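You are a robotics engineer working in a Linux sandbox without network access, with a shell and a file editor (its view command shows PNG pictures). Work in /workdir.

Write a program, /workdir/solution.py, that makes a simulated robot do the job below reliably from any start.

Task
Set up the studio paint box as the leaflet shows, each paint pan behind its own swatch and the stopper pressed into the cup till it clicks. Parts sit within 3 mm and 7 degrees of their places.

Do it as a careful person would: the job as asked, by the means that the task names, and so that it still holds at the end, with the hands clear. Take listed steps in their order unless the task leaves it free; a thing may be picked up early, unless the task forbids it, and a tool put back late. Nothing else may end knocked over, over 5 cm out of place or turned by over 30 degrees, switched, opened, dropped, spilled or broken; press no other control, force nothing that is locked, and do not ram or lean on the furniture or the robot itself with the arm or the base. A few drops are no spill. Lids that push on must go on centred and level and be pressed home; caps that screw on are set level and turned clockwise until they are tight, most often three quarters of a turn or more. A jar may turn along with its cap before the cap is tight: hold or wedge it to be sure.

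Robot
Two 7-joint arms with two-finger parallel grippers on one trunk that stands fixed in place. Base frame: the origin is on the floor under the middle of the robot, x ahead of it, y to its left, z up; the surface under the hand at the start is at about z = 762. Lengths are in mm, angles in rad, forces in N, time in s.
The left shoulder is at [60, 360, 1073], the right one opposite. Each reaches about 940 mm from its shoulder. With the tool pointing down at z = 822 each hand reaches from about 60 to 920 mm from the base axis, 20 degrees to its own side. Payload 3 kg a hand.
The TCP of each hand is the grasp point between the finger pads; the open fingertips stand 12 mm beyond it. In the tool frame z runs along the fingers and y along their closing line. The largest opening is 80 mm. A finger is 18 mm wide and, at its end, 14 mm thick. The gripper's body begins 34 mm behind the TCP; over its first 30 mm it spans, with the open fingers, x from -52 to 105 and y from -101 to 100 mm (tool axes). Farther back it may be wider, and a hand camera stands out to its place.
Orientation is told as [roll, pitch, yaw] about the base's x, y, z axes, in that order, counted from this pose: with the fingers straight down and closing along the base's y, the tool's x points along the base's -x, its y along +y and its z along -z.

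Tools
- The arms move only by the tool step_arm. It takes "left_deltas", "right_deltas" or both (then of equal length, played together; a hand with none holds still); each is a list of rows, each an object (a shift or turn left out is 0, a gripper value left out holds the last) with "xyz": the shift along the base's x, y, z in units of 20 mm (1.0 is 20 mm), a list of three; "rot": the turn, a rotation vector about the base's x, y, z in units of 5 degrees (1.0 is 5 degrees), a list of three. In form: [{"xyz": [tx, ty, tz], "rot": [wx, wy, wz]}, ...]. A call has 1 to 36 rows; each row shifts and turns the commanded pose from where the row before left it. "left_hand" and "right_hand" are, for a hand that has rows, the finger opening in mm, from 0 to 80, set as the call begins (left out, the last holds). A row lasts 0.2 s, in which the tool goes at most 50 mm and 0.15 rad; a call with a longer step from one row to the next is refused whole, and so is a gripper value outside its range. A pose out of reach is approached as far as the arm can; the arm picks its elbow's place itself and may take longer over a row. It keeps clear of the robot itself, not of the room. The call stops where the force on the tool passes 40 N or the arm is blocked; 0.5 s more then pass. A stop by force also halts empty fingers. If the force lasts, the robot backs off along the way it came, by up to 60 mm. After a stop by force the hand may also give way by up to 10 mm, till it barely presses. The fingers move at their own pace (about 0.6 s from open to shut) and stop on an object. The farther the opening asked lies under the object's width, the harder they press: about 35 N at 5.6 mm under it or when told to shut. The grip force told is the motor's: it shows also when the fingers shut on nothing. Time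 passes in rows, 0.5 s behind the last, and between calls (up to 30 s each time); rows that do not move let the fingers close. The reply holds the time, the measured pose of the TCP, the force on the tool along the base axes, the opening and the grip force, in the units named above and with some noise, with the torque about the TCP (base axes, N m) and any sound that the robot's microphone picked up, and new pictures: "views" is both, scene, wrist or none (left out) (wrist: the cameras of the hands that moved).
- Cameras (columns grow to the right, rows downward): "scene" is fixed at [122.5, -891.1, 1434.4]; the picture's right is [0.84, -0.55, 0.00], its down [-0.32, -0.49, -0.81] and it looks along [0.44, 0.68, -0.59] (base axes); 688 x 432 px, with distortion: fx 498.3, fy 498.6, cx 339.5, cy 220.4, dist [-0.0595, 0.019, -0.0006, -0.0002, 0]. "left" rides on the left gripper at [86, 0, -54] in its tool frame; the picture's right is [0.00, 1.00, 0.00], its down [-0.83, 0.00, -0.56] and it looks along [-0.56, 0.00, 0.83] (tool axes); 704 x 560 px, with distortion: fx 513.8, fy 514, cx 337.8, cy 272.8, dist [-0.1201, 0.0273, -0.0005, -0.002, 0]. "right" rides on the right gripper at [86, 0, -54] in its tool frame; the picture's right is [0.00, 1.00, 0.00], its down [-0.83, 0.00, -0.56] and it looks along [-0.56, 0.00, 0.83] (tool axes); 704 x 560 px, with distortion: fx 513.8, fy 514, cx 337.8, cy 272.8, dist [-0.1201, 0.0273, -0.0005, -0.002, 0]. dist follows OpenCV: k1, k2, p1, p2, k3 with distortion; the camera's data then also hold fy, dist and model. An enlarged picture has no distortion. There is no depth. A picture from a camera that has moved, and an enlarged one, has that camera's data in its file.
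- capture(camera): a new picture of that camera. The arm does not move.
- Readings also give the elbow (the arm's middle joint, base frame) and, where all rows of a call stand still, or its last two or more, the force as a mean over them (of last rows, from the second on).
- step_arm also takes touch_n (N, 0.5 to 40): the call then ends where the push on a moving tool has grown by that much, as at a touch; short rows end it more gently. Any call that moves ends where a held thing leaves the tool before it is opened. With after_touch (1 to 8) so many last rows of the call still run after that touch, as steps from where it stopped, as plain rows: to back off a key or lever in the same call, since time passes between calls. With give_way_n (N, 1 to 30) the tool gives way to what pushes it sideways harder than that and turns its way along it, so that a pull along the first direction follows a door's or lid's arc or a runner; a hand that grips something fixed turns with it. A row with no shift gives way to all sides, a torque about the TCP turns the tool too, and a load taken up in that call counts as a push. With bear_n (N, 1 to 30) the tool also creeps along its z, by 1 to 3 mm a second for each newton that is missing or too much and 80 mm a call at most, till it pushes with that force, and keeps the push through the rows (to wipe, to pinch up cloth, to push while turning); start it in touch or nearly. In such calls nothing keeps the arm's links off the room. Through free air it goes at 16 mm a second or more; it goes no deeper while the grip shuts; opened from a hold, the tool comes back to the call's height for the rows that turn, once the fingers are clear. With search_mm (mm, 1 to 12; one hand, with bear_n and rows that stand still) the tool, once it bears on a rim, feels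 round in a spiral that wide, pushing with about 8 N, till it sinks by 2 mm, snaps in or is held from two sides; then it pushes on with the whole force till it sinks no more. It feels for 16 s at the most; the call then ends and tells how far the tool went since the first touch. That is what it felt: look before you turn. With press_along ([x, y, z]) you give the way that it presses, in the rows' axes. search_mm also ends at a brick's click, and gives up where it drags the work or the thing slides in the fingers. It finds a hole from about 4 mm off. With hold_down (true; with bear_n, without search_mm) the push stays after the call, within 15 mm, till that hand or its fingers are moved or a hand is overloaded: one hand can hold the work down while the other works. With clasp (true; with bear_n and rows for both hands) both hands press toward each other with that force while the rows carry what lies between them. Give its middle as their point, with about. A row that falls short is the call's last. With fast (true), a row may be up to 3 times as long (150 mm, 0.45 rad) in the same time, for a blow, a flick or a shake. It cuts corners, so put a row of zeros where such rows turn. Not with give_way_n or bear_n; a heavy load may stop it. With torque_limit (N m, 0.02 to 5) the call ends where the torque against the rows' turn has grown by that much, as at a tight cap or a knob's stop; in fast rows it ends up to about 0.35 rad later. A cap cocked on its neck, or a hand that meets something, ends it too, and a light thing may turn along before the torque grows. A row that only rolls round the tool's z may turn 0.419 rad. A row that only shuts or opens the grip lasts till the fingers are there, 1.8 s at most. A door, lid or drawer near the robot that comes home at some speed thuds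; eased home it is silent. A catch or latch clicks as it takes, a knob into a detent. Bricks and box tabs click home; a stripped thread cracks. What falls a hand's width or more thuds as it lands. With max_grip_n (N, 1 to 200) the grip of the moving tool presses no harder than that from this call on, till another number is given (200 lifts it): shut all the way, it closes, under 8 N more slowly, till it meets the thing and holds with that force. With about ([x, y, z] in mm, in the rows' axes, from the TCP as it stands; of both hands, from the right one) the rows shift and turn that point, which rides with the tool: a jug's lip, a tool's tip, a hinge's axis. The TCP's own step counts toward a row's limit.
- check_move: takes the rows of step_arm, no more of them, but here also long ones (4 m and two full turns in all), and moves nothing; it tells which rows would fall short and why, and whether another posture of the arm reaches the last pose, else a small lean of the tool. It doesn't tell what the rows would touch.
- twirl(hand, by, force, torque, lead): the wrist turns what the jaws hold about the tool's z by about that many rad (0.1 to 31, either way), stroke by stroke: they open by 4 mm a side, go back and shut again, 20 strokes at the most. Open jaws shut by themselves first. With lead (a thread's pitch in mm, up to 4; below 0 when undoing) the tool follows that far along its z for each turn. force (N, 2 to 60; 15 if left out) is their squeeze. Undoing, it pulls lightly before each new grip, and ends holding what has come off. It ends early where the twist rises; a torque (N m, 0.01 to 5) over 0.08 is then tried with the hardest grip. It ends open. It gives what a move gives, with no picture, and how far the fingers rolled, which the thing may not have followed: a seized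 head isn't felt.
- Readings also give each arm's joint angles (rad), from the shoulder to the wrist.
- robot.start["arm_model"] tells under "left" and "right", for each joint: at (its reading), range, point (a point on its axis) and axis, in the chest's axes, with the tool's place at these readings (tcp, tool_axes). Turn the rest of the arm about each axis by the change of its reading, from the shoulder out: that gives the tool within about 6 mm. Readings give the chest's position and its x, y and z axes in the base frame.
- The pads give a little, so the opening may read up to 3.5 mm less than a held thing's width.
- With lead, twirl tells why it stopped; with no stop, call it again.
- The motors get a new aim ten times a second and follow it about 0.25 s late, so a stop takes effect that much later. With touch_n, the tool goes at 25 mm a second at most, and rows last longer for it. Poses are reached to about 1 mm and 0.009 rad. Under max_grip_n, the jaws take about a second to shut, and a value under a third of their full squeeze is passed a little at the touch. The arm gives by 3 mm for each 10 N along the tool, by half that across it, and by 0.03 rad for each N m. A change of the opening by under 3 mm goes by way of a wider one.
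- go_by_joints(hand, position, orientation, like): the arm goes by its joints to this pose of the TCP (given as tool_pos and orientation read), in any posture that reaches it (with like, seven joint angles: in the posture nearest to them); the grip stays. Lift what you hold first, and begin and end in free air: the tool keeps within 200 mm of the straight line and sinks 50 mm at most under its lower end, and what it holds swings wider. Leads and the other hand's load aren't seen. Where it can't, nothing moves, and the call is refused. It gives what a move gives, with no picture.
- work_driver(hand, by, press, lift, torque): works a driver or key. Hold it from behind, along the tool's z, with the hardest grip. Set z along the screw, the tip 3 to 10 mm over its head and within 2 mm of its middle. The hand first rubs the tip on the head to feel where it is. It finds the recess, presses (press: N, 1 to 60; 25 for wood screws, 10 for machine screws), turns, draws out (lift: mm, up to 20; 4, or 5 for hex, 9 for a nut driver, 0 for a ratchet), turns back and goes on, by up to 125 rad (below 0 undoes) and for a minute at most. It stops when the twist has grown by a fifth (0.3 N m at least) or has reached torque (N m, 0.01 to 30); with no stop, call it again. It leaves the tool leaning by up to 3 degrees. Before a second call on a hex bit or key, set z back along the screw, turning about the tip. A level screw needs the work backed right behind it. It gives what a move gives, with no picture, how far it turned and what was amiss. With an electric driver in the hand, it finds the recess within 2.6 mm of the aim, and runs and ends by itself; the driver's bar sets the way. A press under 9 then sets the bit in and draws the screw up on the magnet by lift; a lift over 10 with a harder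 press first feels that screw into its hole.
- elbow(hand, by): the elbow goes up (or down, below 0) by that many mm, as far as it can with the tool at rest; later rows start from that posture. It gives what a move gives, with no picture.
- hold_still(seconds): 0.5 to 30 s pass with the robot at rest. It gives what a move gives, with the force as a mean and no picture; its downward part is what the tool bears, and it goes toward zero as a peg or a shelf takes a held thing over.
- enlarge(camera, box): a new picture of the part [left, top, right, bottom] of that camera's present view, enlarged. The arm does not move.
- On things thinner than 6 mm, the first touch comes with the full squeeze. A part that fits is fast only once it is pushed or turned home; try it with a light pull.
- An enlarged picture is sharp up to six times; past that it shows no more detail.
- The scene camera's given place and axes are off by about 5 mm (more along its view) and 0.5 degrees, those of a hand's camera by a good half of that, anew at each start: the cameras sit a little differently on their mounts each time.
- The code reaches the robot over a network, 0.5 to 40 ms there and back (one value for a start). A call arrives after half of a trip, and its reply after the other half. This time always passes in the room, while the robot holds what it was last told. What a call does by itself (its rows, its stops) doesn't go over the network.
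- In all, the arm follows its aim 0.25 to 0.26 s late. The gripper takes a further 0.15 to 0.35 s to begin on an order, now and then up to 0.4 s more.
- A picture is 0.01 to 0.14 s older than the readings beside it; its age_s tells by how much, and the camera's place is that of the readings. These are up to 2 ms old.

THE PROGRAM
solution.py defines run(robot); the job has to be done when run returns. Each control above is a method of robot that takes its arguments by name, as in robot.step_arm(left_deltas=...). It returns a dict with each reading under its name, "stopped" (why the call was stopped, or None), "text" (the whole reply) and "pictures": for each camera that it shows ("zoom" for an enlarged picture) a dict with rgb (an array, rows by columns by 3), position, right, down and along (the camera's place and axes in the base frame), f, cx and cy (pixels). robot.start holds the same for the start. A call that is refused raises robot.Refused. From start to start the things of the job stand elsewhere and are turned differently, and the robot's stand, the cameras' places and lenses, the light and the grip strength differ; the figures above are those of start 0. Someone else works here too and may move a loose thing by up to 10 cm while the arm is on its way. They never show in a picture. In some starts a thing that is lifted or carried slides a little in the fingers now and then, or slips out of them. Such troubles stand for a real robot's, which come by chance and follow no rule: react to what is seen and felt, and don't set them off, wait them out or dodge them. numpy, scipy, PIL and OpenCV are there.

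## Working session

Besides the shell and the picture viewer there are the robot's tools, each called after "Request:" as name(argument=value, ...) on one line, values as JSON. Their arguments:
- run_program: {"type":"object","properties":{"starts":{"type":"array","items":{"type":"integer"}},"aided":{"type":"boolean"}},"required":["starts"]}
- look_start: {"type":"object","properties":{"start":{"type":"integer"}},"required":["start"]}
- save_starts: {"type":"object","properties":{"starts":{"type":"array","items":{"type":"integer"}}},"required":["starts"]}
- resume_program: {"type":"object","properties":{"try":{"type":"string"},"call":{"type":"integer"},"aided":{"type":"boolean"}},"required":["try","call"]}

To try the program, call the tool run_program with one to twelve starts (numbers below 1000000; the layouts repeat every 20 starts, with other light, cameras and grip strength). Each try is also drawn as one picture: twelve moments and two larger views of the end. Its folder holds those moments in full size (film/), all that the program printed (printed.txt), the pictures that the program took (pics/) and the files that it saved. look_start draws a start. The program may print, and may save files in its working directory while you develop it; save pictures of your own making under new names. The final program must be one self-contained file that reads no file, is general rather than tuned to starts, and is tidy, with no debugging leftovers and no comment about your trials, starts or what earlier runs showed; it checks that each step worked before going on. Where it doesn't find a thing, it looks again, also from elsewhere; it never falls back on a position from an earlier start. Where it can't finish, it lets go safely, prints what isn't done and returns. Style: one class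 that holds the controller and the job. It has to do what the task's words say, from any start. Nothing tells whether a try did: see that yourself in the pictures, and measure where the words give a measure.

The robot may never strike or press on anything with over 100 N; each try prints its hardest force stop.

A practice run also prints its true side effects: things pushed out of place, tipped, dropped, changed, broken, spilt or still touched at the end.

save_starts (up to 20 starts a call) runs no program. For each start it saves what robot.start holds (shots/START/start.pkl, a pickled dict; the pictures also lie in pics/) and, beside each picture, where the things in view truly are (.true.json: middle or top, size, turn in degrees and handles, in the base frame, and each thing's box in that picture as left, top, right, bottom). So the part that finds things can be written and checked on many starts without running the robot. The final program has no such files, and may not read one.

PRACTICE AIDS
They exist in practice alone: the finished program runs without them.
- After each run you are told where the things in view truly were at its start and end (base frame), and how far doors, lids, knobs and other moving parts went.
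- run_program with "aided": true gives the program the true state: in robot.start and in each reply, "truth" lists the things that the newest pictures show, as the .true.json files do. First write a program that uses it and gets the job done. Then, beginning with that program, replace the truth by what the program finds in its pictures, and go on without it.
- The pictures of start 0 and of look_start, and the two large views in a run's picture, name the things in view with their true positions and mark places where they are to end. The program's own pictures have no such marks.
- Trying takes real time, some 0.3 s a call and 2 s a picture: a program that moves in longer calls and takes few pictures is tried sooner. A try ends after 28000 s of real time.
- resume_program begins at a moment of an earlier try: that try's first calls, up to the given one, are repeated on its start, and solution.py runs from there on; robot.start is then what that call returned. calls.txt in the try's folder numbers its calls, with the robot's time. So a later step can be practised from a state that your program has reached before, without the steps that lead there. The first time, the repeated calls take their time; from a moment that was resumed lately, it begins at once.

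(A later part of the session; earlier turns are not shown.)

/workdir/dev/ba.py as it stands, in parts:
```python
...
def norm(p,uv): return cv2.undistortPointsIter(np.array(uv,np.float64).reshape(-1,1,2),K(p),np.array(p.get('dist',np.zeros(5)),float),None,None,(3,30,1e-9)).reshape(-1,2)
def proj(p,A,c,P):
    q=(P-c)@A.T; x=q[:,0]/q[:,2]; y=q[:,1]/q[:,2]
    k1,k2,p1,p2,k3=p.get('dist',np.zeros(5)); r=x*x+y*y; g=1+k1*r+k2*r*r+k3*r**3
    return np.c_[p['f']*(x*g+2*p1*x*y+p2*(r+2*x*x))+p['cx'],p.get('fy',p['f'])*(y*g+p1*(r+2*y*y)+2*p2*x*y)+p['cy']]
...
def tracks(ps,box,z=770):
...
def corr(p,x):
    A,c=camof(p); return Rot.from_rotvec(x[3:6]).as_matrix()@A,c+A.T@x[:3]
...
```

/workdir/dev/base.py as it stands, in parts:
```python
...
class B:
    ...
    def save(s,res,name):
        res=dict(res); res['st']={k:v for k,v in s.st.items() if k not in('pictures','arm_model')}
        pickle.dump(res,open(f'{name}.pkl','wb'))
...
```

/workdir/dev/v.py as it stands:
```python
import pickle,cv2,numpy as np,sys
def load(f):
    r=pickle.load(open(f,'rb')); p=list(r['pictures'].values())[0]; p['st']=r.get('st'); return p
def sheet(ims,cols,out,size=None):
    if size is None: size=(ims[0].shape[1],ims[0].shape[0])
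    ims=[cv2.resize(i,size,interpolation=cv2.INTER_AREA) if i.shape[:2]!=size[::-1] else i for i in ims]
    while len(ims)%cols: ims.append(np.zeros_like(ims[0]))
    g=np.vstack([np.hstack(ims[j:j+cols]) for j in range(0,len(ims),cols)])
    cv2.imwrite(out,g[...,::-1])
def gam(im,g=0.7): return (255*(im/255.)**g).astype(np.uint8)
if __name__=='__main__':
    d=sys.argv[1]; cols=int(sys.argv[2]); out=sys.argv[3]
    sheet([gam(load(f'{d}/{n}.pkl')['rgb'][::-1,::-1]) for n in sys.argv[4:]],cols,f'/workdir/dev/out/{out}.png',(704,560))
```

```bash
cd /workdir; cat > dev/t3.py <<'EOF'
from ba import *
np.set_printoptions(suppress=True,linewidth=160)
XR=np.array([-0.29,-0.46,0.27,5.3e-3,0,-5.92e-3]); XL=np.array([-0.06,0.11,2.82,1.07e-3,-4.97e-3,5.59e-3])
def tri(cams,M):
    As=np.array([a for a,c in cams]); cs=np.array([c for a,c in cams]); i=M[:,0].astype(int); j=M[:,1].astype(int)
    di=np.einsum('nk,nkl->nl',np.c_[M[:,2:4],np.ones(len(M))],As[i]); dj=np.einsum('nk,nkl->nl',np.c_[M[:,4:6],np.ones(len(M))],As[j])
    di/=np.linalg.norm(di,axis=1)[:,None]; dj/=np.linalg.norm(dj,axis=1)[:,None]
    t=cs[j]-cs[i]; b=(di*dj).sum(1); d=(di*t).sum(1); e=(dj*t).sum(1)
    s=(d-b*e)/(1-b*b); u=(b*d-e)/(1-b*b)
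    P=cs[i]+s[:,None]*di; Q=cs[j]+u[:,None]*dj
    return (P+Q)/2,np.linalg.norm(P-Q,axis=1),np.arccos(b)
def plane(P,th=.4):
    k=np.ones(len(P),bool)
    for t in (3,1.5,.8,th,th):
        c=np.linalg.lstsq(np.c_[P[k,:2]-P[:,:2].mean(0),np.ones(k.sum())],P[k,2],rcond=None)[0]
        r=P[:,2]-np.c_[P[:,:2]-P[:,:2].mean(0),np.ones(len(P))]@c; k=abs(r)<t
    return np.round(c,4),np.round(P[:,:2].mean(0),1),k.sum(),r[k].std()
if __name__=='__main__':
    ps=[load(f'../runs/003_start0/calr{i}.pkl') for i in range(11)]
    M=tracks(ps,(330,640,-380,0),z=775); P,g,a=tri([corr(p,XR) for p in ps],M); k=(g<.4)&(a>.25); P=P[k]
    print(np.histogram(P[:,2],np.arange(756,790,1.0)))
    print('cloth',plane(P[(P[:,0]<420)&(abs(P[:,2]-761)<4)]))
    print('mat',plane(P[(P[:,0]>560)&(abs(P[:,2]-762)<4)]))
    print('strips',plane(P[(P[:,0]<530)&(P[:,0]>425)&(P[:,1]<-50)&(P[:,1]>-260)&(abs(P[:,2]-781)<4)]))
    ps=[load(f'../runs/003_start0/call{i}.pkl') for i in range(7)]
    M=tracks(ps,(380,720,-100,280),z=770); P,g,a=tri([corr(p,XL) for p in ps],M); k=(g<.4)&(a>.25); P=P[k]
    print('cloth',plane(P[(P[:,0]<470)&(P[:,1]>-30)&(abs(P[:,2]-761)<4)]))
    print('mat',plane(P[(P[:,0]>660)&(P[:,1]<190)&(abs(P[:,2]-762)<4)]))
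    # leaflet
    ps=[load(f'../runs/002_start0/leaf.pkl')]+[load(f'../runs/003_start0/calr{i}.pkl') for i in (8,10)]+[pickle.load(open('../shots/0/start.pkl','rb'))['pictures']['right']]
    sift=cv2.SIFT_create(); F=[sift.detectAndCompute(cv2.cvtColor(p['rgb'],cv2.COLOR_RGB2GRAY),None) for p in ps]; M=[]
    for i in range(4):
        for j in range(i):
            for a,b in cv2.BFMatcher().knnMatch(F[i][1],F[j][1],2):
                if a.distance<.7*b.distance: M.append((i,j,*norm(ps[i],F[i][0][a.queryIdx].pt)[0],*norm(ps[j],F[j][0][a.trainIdx].pt)[0]))
    M=np.array(M); P,g,a=tri([corr(p,XR) for p in ps],M); P=P[(g<.6)&(a>.1)&(P[:,0]>640)&(P[:,2]>775)&(P[:,1]<-70)&(P[:,0]<900)]
    print(len(P),plane(P[:,[2,1,0]],.8))
    c,m,_,_=plane(P[:,[2,1,0]],.8)
    p=ps[0]; A,cc=corr(p,XR)
    for uv in [(216,48),(216,436),(703,48),(703,432)]:
        d=np.r_[norm(p,(703-uv[0],559-uv[1]))[0],1]@A
        n=np.array([1,-c[1],-c[0]]); P0=np.array([c[2],m[1],m[0]]); print(cc+d*((P0-cc)@n)/(d@n))
    p=load('../runs/002_start0/tray1.pkl'); A,cc=corr(p,XR)
    d=np.r_[norm(p,(703-384,559-70))[0],1]@A; print(cc+d*((P0-cc)@n)/(d@n))
EOF
cd dev; time python3 t3.py
```

```text
(array([   0,    1,    2,   32, 1362, 4576, 1655,  557,  145,    5,    3,    3,    0,    2,    2,    4,    1,    0,    0,    2,    3,    3,    6,    6,    9,
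         12,   28,   49,  567, 1748, 2146,  524,   42]), array([756., 757., 758., 759., 760., 761., 762., 763., 764., 765., 766., 767., 768., 769., 770., 771., 772., 773., 774., 775., 776., 777., 778., 779., 780.,
       781., 782., 783., 784., 785., 786., 787., 788., 789.]))
cloth (array([ -0.0032,  -0.002 , 761.5706]), array([ 388.3, -176.2]), np.int64(3856), np.float64(0.2073018234417111))
mat (array([  0.0005,  -0.002 , 763.2879]), array([ 632., -134.]), np.int64(488), np.float64(0.2255853742294255))
strips (array([ -0.0056,   0.0001, 784.6923]), array([ 446.3, -163.3]), np.int64(474), np.float64(0.18036234906865603))
cloth (array([  0.0016,   0.0007, 760.8827]), array([431.8, 103.4]), np.int64(1762), np.float64(0.21357612455587455))
mat (array([ -0.0104,   0.0011, 762.1462]), array([678.2,  75.2]), np.int64(84), np.float64(0.21491336579798628))
521 (array([  0.5941,  -0.0066, 713.8959]), array([ 835.9, -214.5]), np.int64(121), np.float64(0.42013231839035403))
[ 827.07299354  -68.41325971 1028.02466929]
[673.00029685 -69.68141895 768.67259633]
[ 832.20657349 -459.20121943 1032.3242475 ]
[ 673.8344414  -454.4436346   765.80222759]
[ 675.58804316 -489.97565216  768.35918845]
real	0m25.207s
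user	0m25.908s
sys	0m3.872s
```

```bash
cd /workdir; cat > dev/t4.py <<'EOF'
from t3 import *
def orthoF(p,X,O,R,u0,u1,v0,v1,w,s):
    A,c=corr(p,X)
    us=np.arange(u0,u1,s); vs=np.arange(v1,v0,-s); V,U=np.meshgrid(vs,us,indexing='ij')
    P=O+np.c_[U.ravel(),V.ravel(),np.full(U.size,w)]@R.T; q=(P-c)@A.T
    uv=proj(p,A,c,P); uv[(q[:,2]<1)|(np.hypot(q[:,0],q[:,1])>1.2*q[:,2])]=-9
    uv=uv.reshape(*U.shape,2).astype(np.float32)
    return cv2.remap(p['rgb'],uv[...,0],uv[...,1],cv2.INTER_CUBIC),(uv[...,0]>1)&(uv[...,0]<p['rgb'].shape[1]-2)&(uv[...,1]>1)&(uv[...,1]<p['rgb'].shape[0]-2)
def grid(im,u0,v1,s,step=10):
    im=im.copy()
    for u in range(int(np.ceil(u0/step)*step),int(u0+im.shape[1]*s),step):
        x=int(round((u-u0)/s)); im[::6,x]=(0,255,255); cv2.putText(im,str(u),(x+2,10),0,.35,(255,255,0),1)
    for v in range(int(np.floor(v1/step)*step),int(v1-im.shape[0]*s),-step):
        y=int(round((v1-v)/s)); im[min(y,len(im)-1),::6]=(0,255,255); cv2.putText(im,str(v),(2,y-2),0,.35,(255,255,0),1)
    return im
if __name__=='__main__':
    O=np.array([520,-186,784.3]); R=(Rot.from_euler('y',.0056)*Rot.from_euler('z',-87,degrees=True)).as_matrix()
    for k in (0,2):
        acc=0;cnt=0
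        for j in range(6):
            im,ok=orthoF(load(f'../runs/003_start0/boxz{k}_{j}.pkl'),XR,O,R,-150,150,-100,100,0,.2)
            acc=acc+im*ok[...,None].astype(float); cnt=cnt+ok
        im=gam((acc/np.maximum(cnt,1)[...,None]).astype(np.uint8))
        cv2.imwrite(f'out/boxo{k}.png',grid(im,-150,100,.2)[...,::-1])
EOF
cd dev; python3 t4.py
```

```text
(no output)
```

View /workdir/dev/out/boxo0.png

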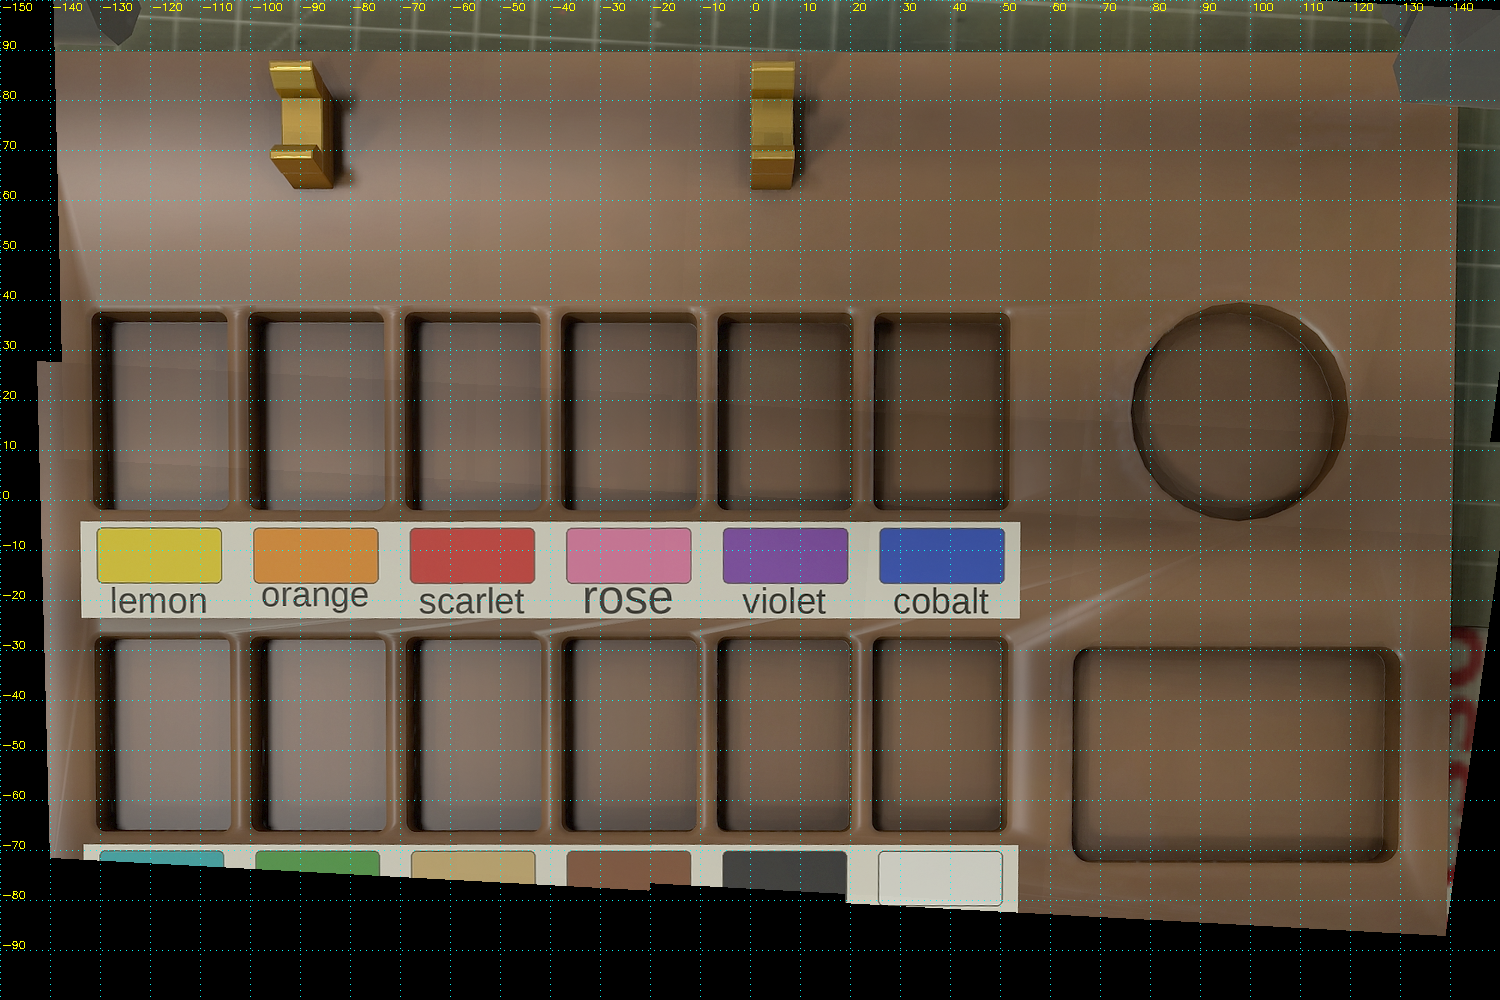

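View /workdir/dev/out/boxo2.png

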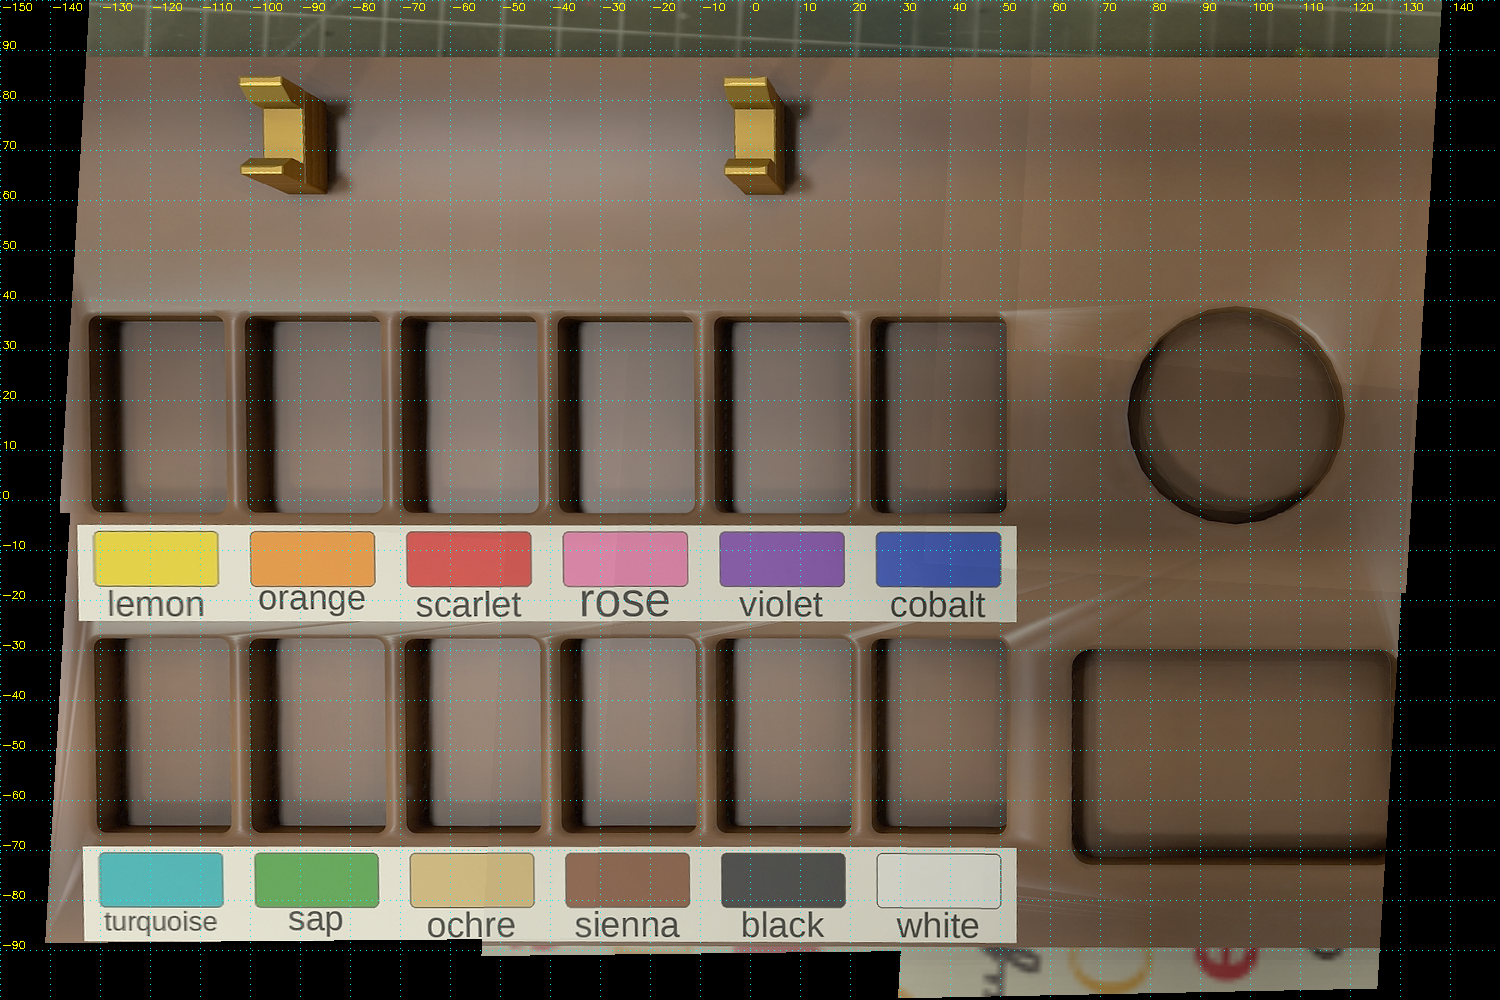

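Request:
save_starts(starts=[20,21,22,23,24,25,26,27,28,29,1030,2031,3032,4033,5034,60035,70036,800037,900038,999999])

```text
shots/20: start.pkl, pics/000_scene.true.json, pics/000_right.true.json, pics/000_left.true.json
shots/21: start.pkl, pics/000_scene.true.json, pics/000_right.true.json, pics/000_left.true.json
shots/22: start.pkl, pics/000_scene.true.json, pics/000_right.true.json, pics/000_left.true.json
shots/23: start.pkl, pics/000_scene.true.json, pics/000_right.true.json, pics/000_left.true.json
shots/24: start.pkl, pics/000_scene.true.json, pics/000_right.true.json, pics/000_left.true.json
shots/25: start.pkl, pics/000_scene.true.json, pics/000_right.true.json, pics/000_left.true.json
shots/26: start.pkl, pics/000_scene.true.json, pics/000_right.true.json, pics/000_left.true.json
shots/27: start.pkl, pics/000_scene.true.json, pics/000_right.true.json, pics/000_left.true.json
shots/28: start.pkl, pics/000_scene.true.json, pics/000_right.true.json, pics/000_left.true.json
shots/29: start.pkl, pics/000_scene.true.json, pics/000_right.true.json, pics/000_left.true.json
shots/1030: start.pkl, pics/000_scene.true.json, pics/000_right.true.json, pics/000_left.true.json
shots/2031: start.pkl, pics/000_scene.true.json, pics/000_right.true.json, pics/000_left.true.json
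shots/3032: start.pkl, pics/000_scene.true.json, pics/000_right.true.json, pics/000_left.true.json
shots/4033: start.pkl, pics/000_scene.true.json, pics/000_right.true.json, pics/000_left.true.json
shots/5034: start.pkl, pics/000_scene.true.json, pics/000_right.true.json, pics/000_left.true.json
shots/60035: start.pkl, pics/000_scene.true.json, pics/000_right.true.json, pics/000_left.true.json
shots/70036: start.pkl, pics/000_scene.true.json, pics/000_right.true.json, pics/000_left.true.json
shots/800037: start.pkl, pics/000_scene.true.json, pics/000_right.true.json, pics/000_left.true.json
shots/900038: start.pkl, pics/000_scene.true.json, pics/000_right.true.json, pics/000_left.true.json
shots/999999: start.pkl, pics/000_scene.true.json, pics/000_right.true.json, pics/000_left.true.json
```

```bash
cd /workdir; cat > dev/t5.py <<'EOF'
from v import *
import glob,json
np.set_printoptions(suppress=True,linewidth=200)
ims=[]
for i in [20, 21, 22, 23, 24, 25, 26, 27, 28, 29, 1030, 2031, 3032, 4033, 5034, 60035, 70036, 800037, 900038, 999999]:
    s=pickle.load(open(f'../shots/{i}/start.pkl','rb'))
    o=[]
    for h in ('left','right'):
        p=s['pictures'][h]; o+= [np.round(np.array(p['position'])-s[h+'_tool_pos']-[-86,0,54],1),p['f'],p['cx'],p['dist'][0],p['along'][0]]
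    T={t['name']:t for t in json.load(open(f'../shots/{i}/pics/000_scene.true.json'))['things']}
    print(i,*o,T['studio paint box']['centre'],T['mixing dish']['centre'],s['right_tool_pos'])
    ims.append(s['pictures']['right']['rgb'][::-1,::-1])
sheet(ims,5,'out/a.png',(352,280))
EOF
cd dev; python3 t5.py
```

```text
20 [-0.5  0.3  0.2] 513.8 337.8 -0.1201 0.563 [ 0.5 -0.2  0.9] 513.8 337.8 -0.1201 0.5631 [520.0, -186.0, 781.0] [682.0, -549.0, 776.0] [561.2, -164.5, 1110.1]
21 [0.3 0.2 0.2] 513.8 337.8 -0.1201 0.5621 [-1.2 -0.6  1.2] 513.8 337.8 -0.1201 0.5618 [619.0, -246.0, 781.0] [662.0, -447.0, 779.0] [483.5, -300.6, 1064.2]
22 [ 0.1 -0.4  0.1] 513.8 337.8 -0.1201 0.5613 [-1.   1.1  0.9] 513.8 337.8 -0.1201 0.5613 [608.0, -131.0, 781.0] [655.0, -367.0, 779.0] [495.8, -181.8, 1108.3]
23 [-0.7 -0.4  0.3] 513.8 337.8 -0.1201 0.563 [0.8 0.5 1.3] 513.8 337.8 -0.1201 0.5633 [635.0, -189.0, 781.0] [843.0, -559.0, 771.0] [563.5, -291.3, 1009.2]
24 [-0.  -0.3  0.1] 513.8 337.8 -0.1201 0.563 [-0.6  0.8  1.1] 513.8 337.8 -0.1201 0.5632 [701.0, -238.0, 781.0] [775.0, -429.0, 779.0] [481.9, -202.3, 1044.2]
25 [-0.3  0.5  0.6] 513.8 337.8 -0.1201 0.5617 [ 0.6 -0.5  1.3] 513.8 337.8 -0.1201 0.5615 [751.0, -186.0, 781.0] [807.0, -380.0, 779.0] [596.1, -250.7, 1075.2]
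26 [-0.3  0.1  0.2] 513.8 337.8 -0.1201 0.5621 [0.4 0.4 1.1] 513.8 337.8 -0.1201 0.5623 [567.0, -190.0, 781.0] [594.0, -383.0, 779.0] [623.2, -232.3, 1013.2]
27 [ 0.4 -0.6 -0.4] 513.8 337.8 -0.1201 0.5626 [-1.   0.7  1.1] 513.8 337.8 -0.1201 0.5625 [714.0, -201.0, 781.0] [736.0, -406.0, 779.0] [649.9, -212.9, 1093.6]
28 [0.  0.2 0.3] 513.8 337.8 -0.1201 0.5618 [-0.7 -0.8  1. ] 513.8 337.8 -0.1201 0.562 [663.0, -235.0, 781.0] [704.0, -439.0, 779.0] [625.0, -240.8, 1092.9]
29 [ 0.3 -0.2  0.1] 513.8 337.8 -0.1201 0.5621 [-1.5  0.5  1.5] 513.8 337.8 -0.1201 0.562 [606.0, -196.0, 781.0] [655.0, -380.0, 779.0] [627.3, -222.4, 1020.3]
1030 [-0.7 -0.1  0.1] 513.8 337.8 -0.1201 0.563 [0.6 0.1 1.2] 513.8 337.8 -0.1201 0.5628 [708.0, -235.0, 781.0] [740.0, -439.0, 779.0] [504.7, -191.1, 1039.9]
2031 [-0.2 -0.2  0.5] 513.8 337.8 -0.1201 0.5619 [-0.8  0.5  1.4] 513.8 337.8 -0.1201 0.562 [628.0, -241.0, 781.0] [702.0, -455.0, 779.0] [466.5, -214.3, 1066.4]
3032 [-0.3  0.3  0.1] 513.8 337.8 -0.1201 0.5627 [ 0.6 -0.5  0.7] 513.8 337.8 -0.1201 0.5624 [589.0, -251.0, 781.0] [668.0, -454.0, 779.0] [553.3, -229.0, 1098.6]
4033 [0.2 0.1 0.2] 513.8 337.8 -0.1201 0.561 [-1.3 -0.1  1.1] 513.8 337.8 -0.1201 0.5609 [667.0, -290.0, 781.0] [702.0, -505.0, 779.0] [538.6, -280.2, 1024.7]
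5034 [-0.2  0.5  0.4] 513.8 337.8 -0.1201 0.5628 [-0.2 -1.1  1. ] 513.8 337.8 -0.1201 0.5629 [712.0, -202.0, 781.0] [840.0, -556.0, 775.0] [577.9, -234.2, 1048.1]
60035 [-0.3  0.8  0. ] 513.8 337.8 -0.1201 0.5614 [ 0.2 -1.2  1.4] 513.8 337.8 -0.1201 0.5615 [561.0, -183.0, 781.0] [588.0, -402.0, 779.0] [576.0, -287.0, 1042.2]
70036 [-0.7  0.4  0. ] 513.8 337.8 -0.1201 0.5624 [ 0.1 -0.8  1.1] 513.8 337.8 -0.1201 0.5625 [560.0, -146.0, 781.0] [602.0, -355.0, 779.0] [636.6, -223.7, 1076.7]
800037 [-0.9  0.3  0.2] 513.8 337.8 -0.1201 0.5631 [ 0.9 -0.1  1.2] 513.8 337.8 -0.1201 0.5629 [627.0, -197.0, 781.0] [719.0, -431.0, 779.0] [665.8, -196.9, 1027.5]
900038 [-0.5 -0.3  0.3] 513.8 337.8 -0.1201 0.5614 [1.  0.7 1.2] 513.8 337.8 -0.1201 0.5617 [638.0, -185.0, 781.0] [700.0, -383.0, 779.0] [541.8, -235.8, 1050.9]
999999 [ 0.3 -0.1  0.4] 513.8 337.8 -0.1201 0.562 [-1.1  0.3  1.1] 513.8 337.8 -0.1201 0.5621 [648.0, -135.0, 781.0] [704.0, -338.0, 779.0] [599.8, -201.4, 1112.9]
```

View /workdir/dev/out/a.png

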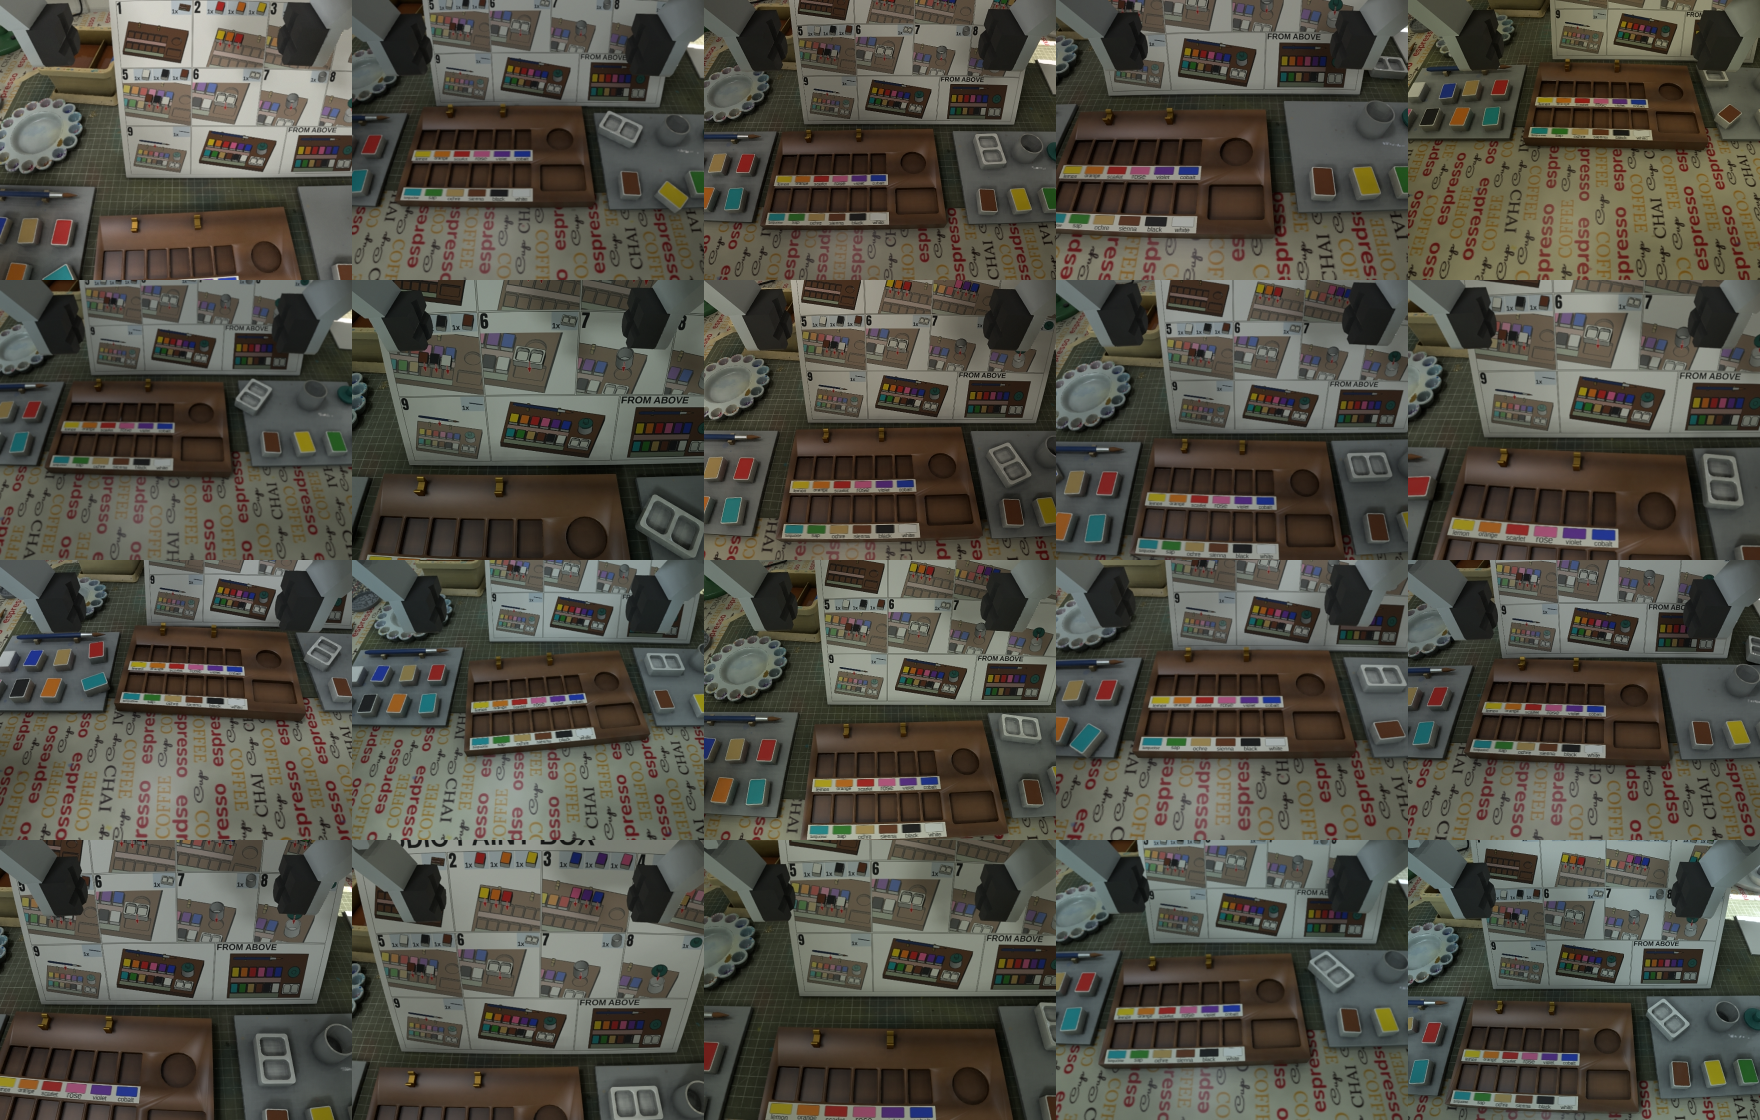

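```bash
cd /workdir; cat > dev/t6.py <<'EOF'
# joint fit: box pose + mount + print geometry
from t4 import *
def rr(a,b,step=1.5,r=1.5):
    P=[];T=[]
    for (x0,y0),(x1,y1) in (((-a+r,-b),(a-r,-b)),((a,-b+r),(a,b-r)),((a-r,b),(-a+r,b)),((-a,b-r),(-a,-b+r))):
        L=np.hypot(x1-x0,y1-y0); n=int(L/step); t=(np.arange(n)+.5)/n
        P.append(np.c_[x0+(x1-x0)*t,y0+(y1-y0)*t]); T.append(np.tile([(x1-x0)/L,(y1-y0)/L],(n,1)))
    return np.vstack(P),np.vstack(T)
def model(g):
    pitch,rowp,sa,sb,ta,tb,dv,du=g; P=[];T=[];S=[]
    for row in (0,1):
        v=-11-row*rowp
        for i in range(6):
            p,t=rr(12.5,5.5); P.append(p*[sa/12.5,sb/5.5]+[-40+(i-2.5)*pitch,v]); T.append(t); S.append(np.full(len(p),1 if (row,i)!=(1,5) else 0))
        p,t=rr(93.6,9.5,r=1); P.append(p*[ta/93.6,tb/9.5]+[-40+du,v+dv]); T.append(t); S.append(np.full(len(p),-1))
    P=np.vstack(P);T=np.vstack(T);S=np.concatenate(S);k=S!=0
    return np.c_[P,np.zeros(len(P))][k],np.c_[T,np.zeros(len(P))][k],S[k]
def measure(p,A,c,P,T,S,reach):
    uv=proj(p,A,c,P); t=proj(p,A,c,P+.1*T)-uv; sc=np.linalg.norm(t,axis=1); t/=sc[:,None]; n=np.c_[-t[:,1],t[:,0]]
    L=reach*np.median(sc)*10; s=np.arange(-L-1,L+1,.5)
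    W=cv2.GaussianBlur(p['rgb'].min(2).astype(np.float32),(0,0),.7)
    pr=0
    for o in (-1,0,1):
        g=(uv[:,None]+s[None,:,None]*n[:,None]+o*t[:,None]).astype(np.float32); pr=pr+cv2.remap(W,g[...,0],g[...,1],cv2.INTER_CUBIC,borderMode=cv2.BORDER_REPLICATE)/3
    d=(pr[:,2:]-pr[:,:-2])*S[:,None]; s=s[1:-1]; k=np.clip(d.argmax(1),1,len(s)-2); i=np.arange(len(k))
    a,b,cc=d[i,k-1],d[i,k],d[i,k+1]; off=s[k]+.5*np.clip(.5*(a-cc)/(a-2*b+cc-1e-6),-1,1)
    h,w=W.shape; ok=(b>3)&(uv[:,0]>8)&(uv[:,0]<w-8)&(uv[:,1]>8)&(uv[:,1]<h-8)
    return uv+off[:,None]*n,n,ok,np.median(sc)*10
if __name__=='__main__':
    ps=[load(f'../runs/003_start0/calr{i}.pkl') for i in range(11)]+[load(f'../runs/003_start0/boxz{k}_{j}.pkl') for k in (0,2) for j in range(6)]
    x=np.r_[520,-186,785,0,0,np.radians(-87),XR,31.2,64.5,12.5,5.5,93.6,9.5,-2.9,0,0]
    sc=np.r_[1,1,1,.01,.01,.01,1,1,1,.01,.01,.01,np.ones(9)]
    for reach in (2,1,.6):
        P,T,S=model(x[12:20]); R=Rot.from_euler('xyz',x[3:6]).as_matrix()
        obs=[measure(p,*corr(p,x[6:12]),P@R.T+x[:3],T@R.T,S,reach) for p in ps]
        def f(x,each=False):
            P,T,S=model(x[12:20]); W=P@Rot.from_euler('xyz',x[3:6]).as_matrix().T+x[:3]
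            r=[((((proj(p,*corr(p,x[6:12]),W)-m)*n).sum(1)+x[20]*S)/s)[ok] for p,(m,n,ok,s) in zip(ps,obs)]
            return r if each else np.concatenate(r)
        r=least_squares(f,x,loss='soft_l1',f_scale=.15,x_scale=sc); x=r.x
        print(np.round(x[:3],2),np.round(np.degrees(x[3:6]),2),np.round(x[6:9],2),np.round(x[9:12]*1e3,2),np.round(x[12:],2),np.median(abs(r.fun)))
    print([round(float(np.median(abs(a))),2) if len(a) else None for a in f(x,True)])
    np.save('out/box0.npy',x)
    O=x[:3]; R=Rot.from_euler('xyz',x[3:6]).as_matrix()
    for k in (0,2):
        acc=0;cnt=0
        for j in range(6):
            im,ok=orthoF(load(f'../runs/003_start0/boxz{k}_{j}.pkl'),x[6:12],O,R,-150,150,-100,100,0,.1)
            acc=acc+im*ok[...,None].astype(np.float32); cnt=cnt+ok
        im=gam((acc/np.maximum(cnt,1)[...,None]).astype(np.uint8))
        cv2.imwrite(f'out/boxo{k}.png',im[...,::-1])
EOF
cd dev; time python3 t6.py
```

```text
[ 519.34 -186.53  786.35] [  1.15   0.03 -87.33] [ 0.17 -1.31  0.42] [ 7.57  1.64 -9.9 ] [31.1  64.18 12.59  5.65 93.19  9.48 -2.79 -0.01 -0.21] 0.09399567407732089
[ 519.34 -186.53  786.35] [  1.15   0.03 -87.33] [ 0.17 -1.31  0.4 ] [ 7.56  1.66 -9.96] [31.1  64.18 12.58  5.64 93.2   9.49 -2.79 -0.02 -0.19] 0.09338871430835075
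[ 519.35 -186.53  786.35] [  1.15   0.03 -87.34] [ 0.18 -1.32  0.42] [ 7.59  1.67 -9.99] [31.1  64.18 12.58  5.64 93.2   9.49 -2.79 -0.01 -0.19] 0.09457644894928907
[0.12, 0.15, 0.1, 0.13, 0.08, 0.08, 0.07, 0.07, 0.06, 0.04, 0.1, 0.02, 0.11, 0.16, None, None, None, 0.22, 0.1, 0.24, 0.24, 0.26, 0.21]
real	0m41.995s
user	0m39.234s
sys	0m12.887s
```

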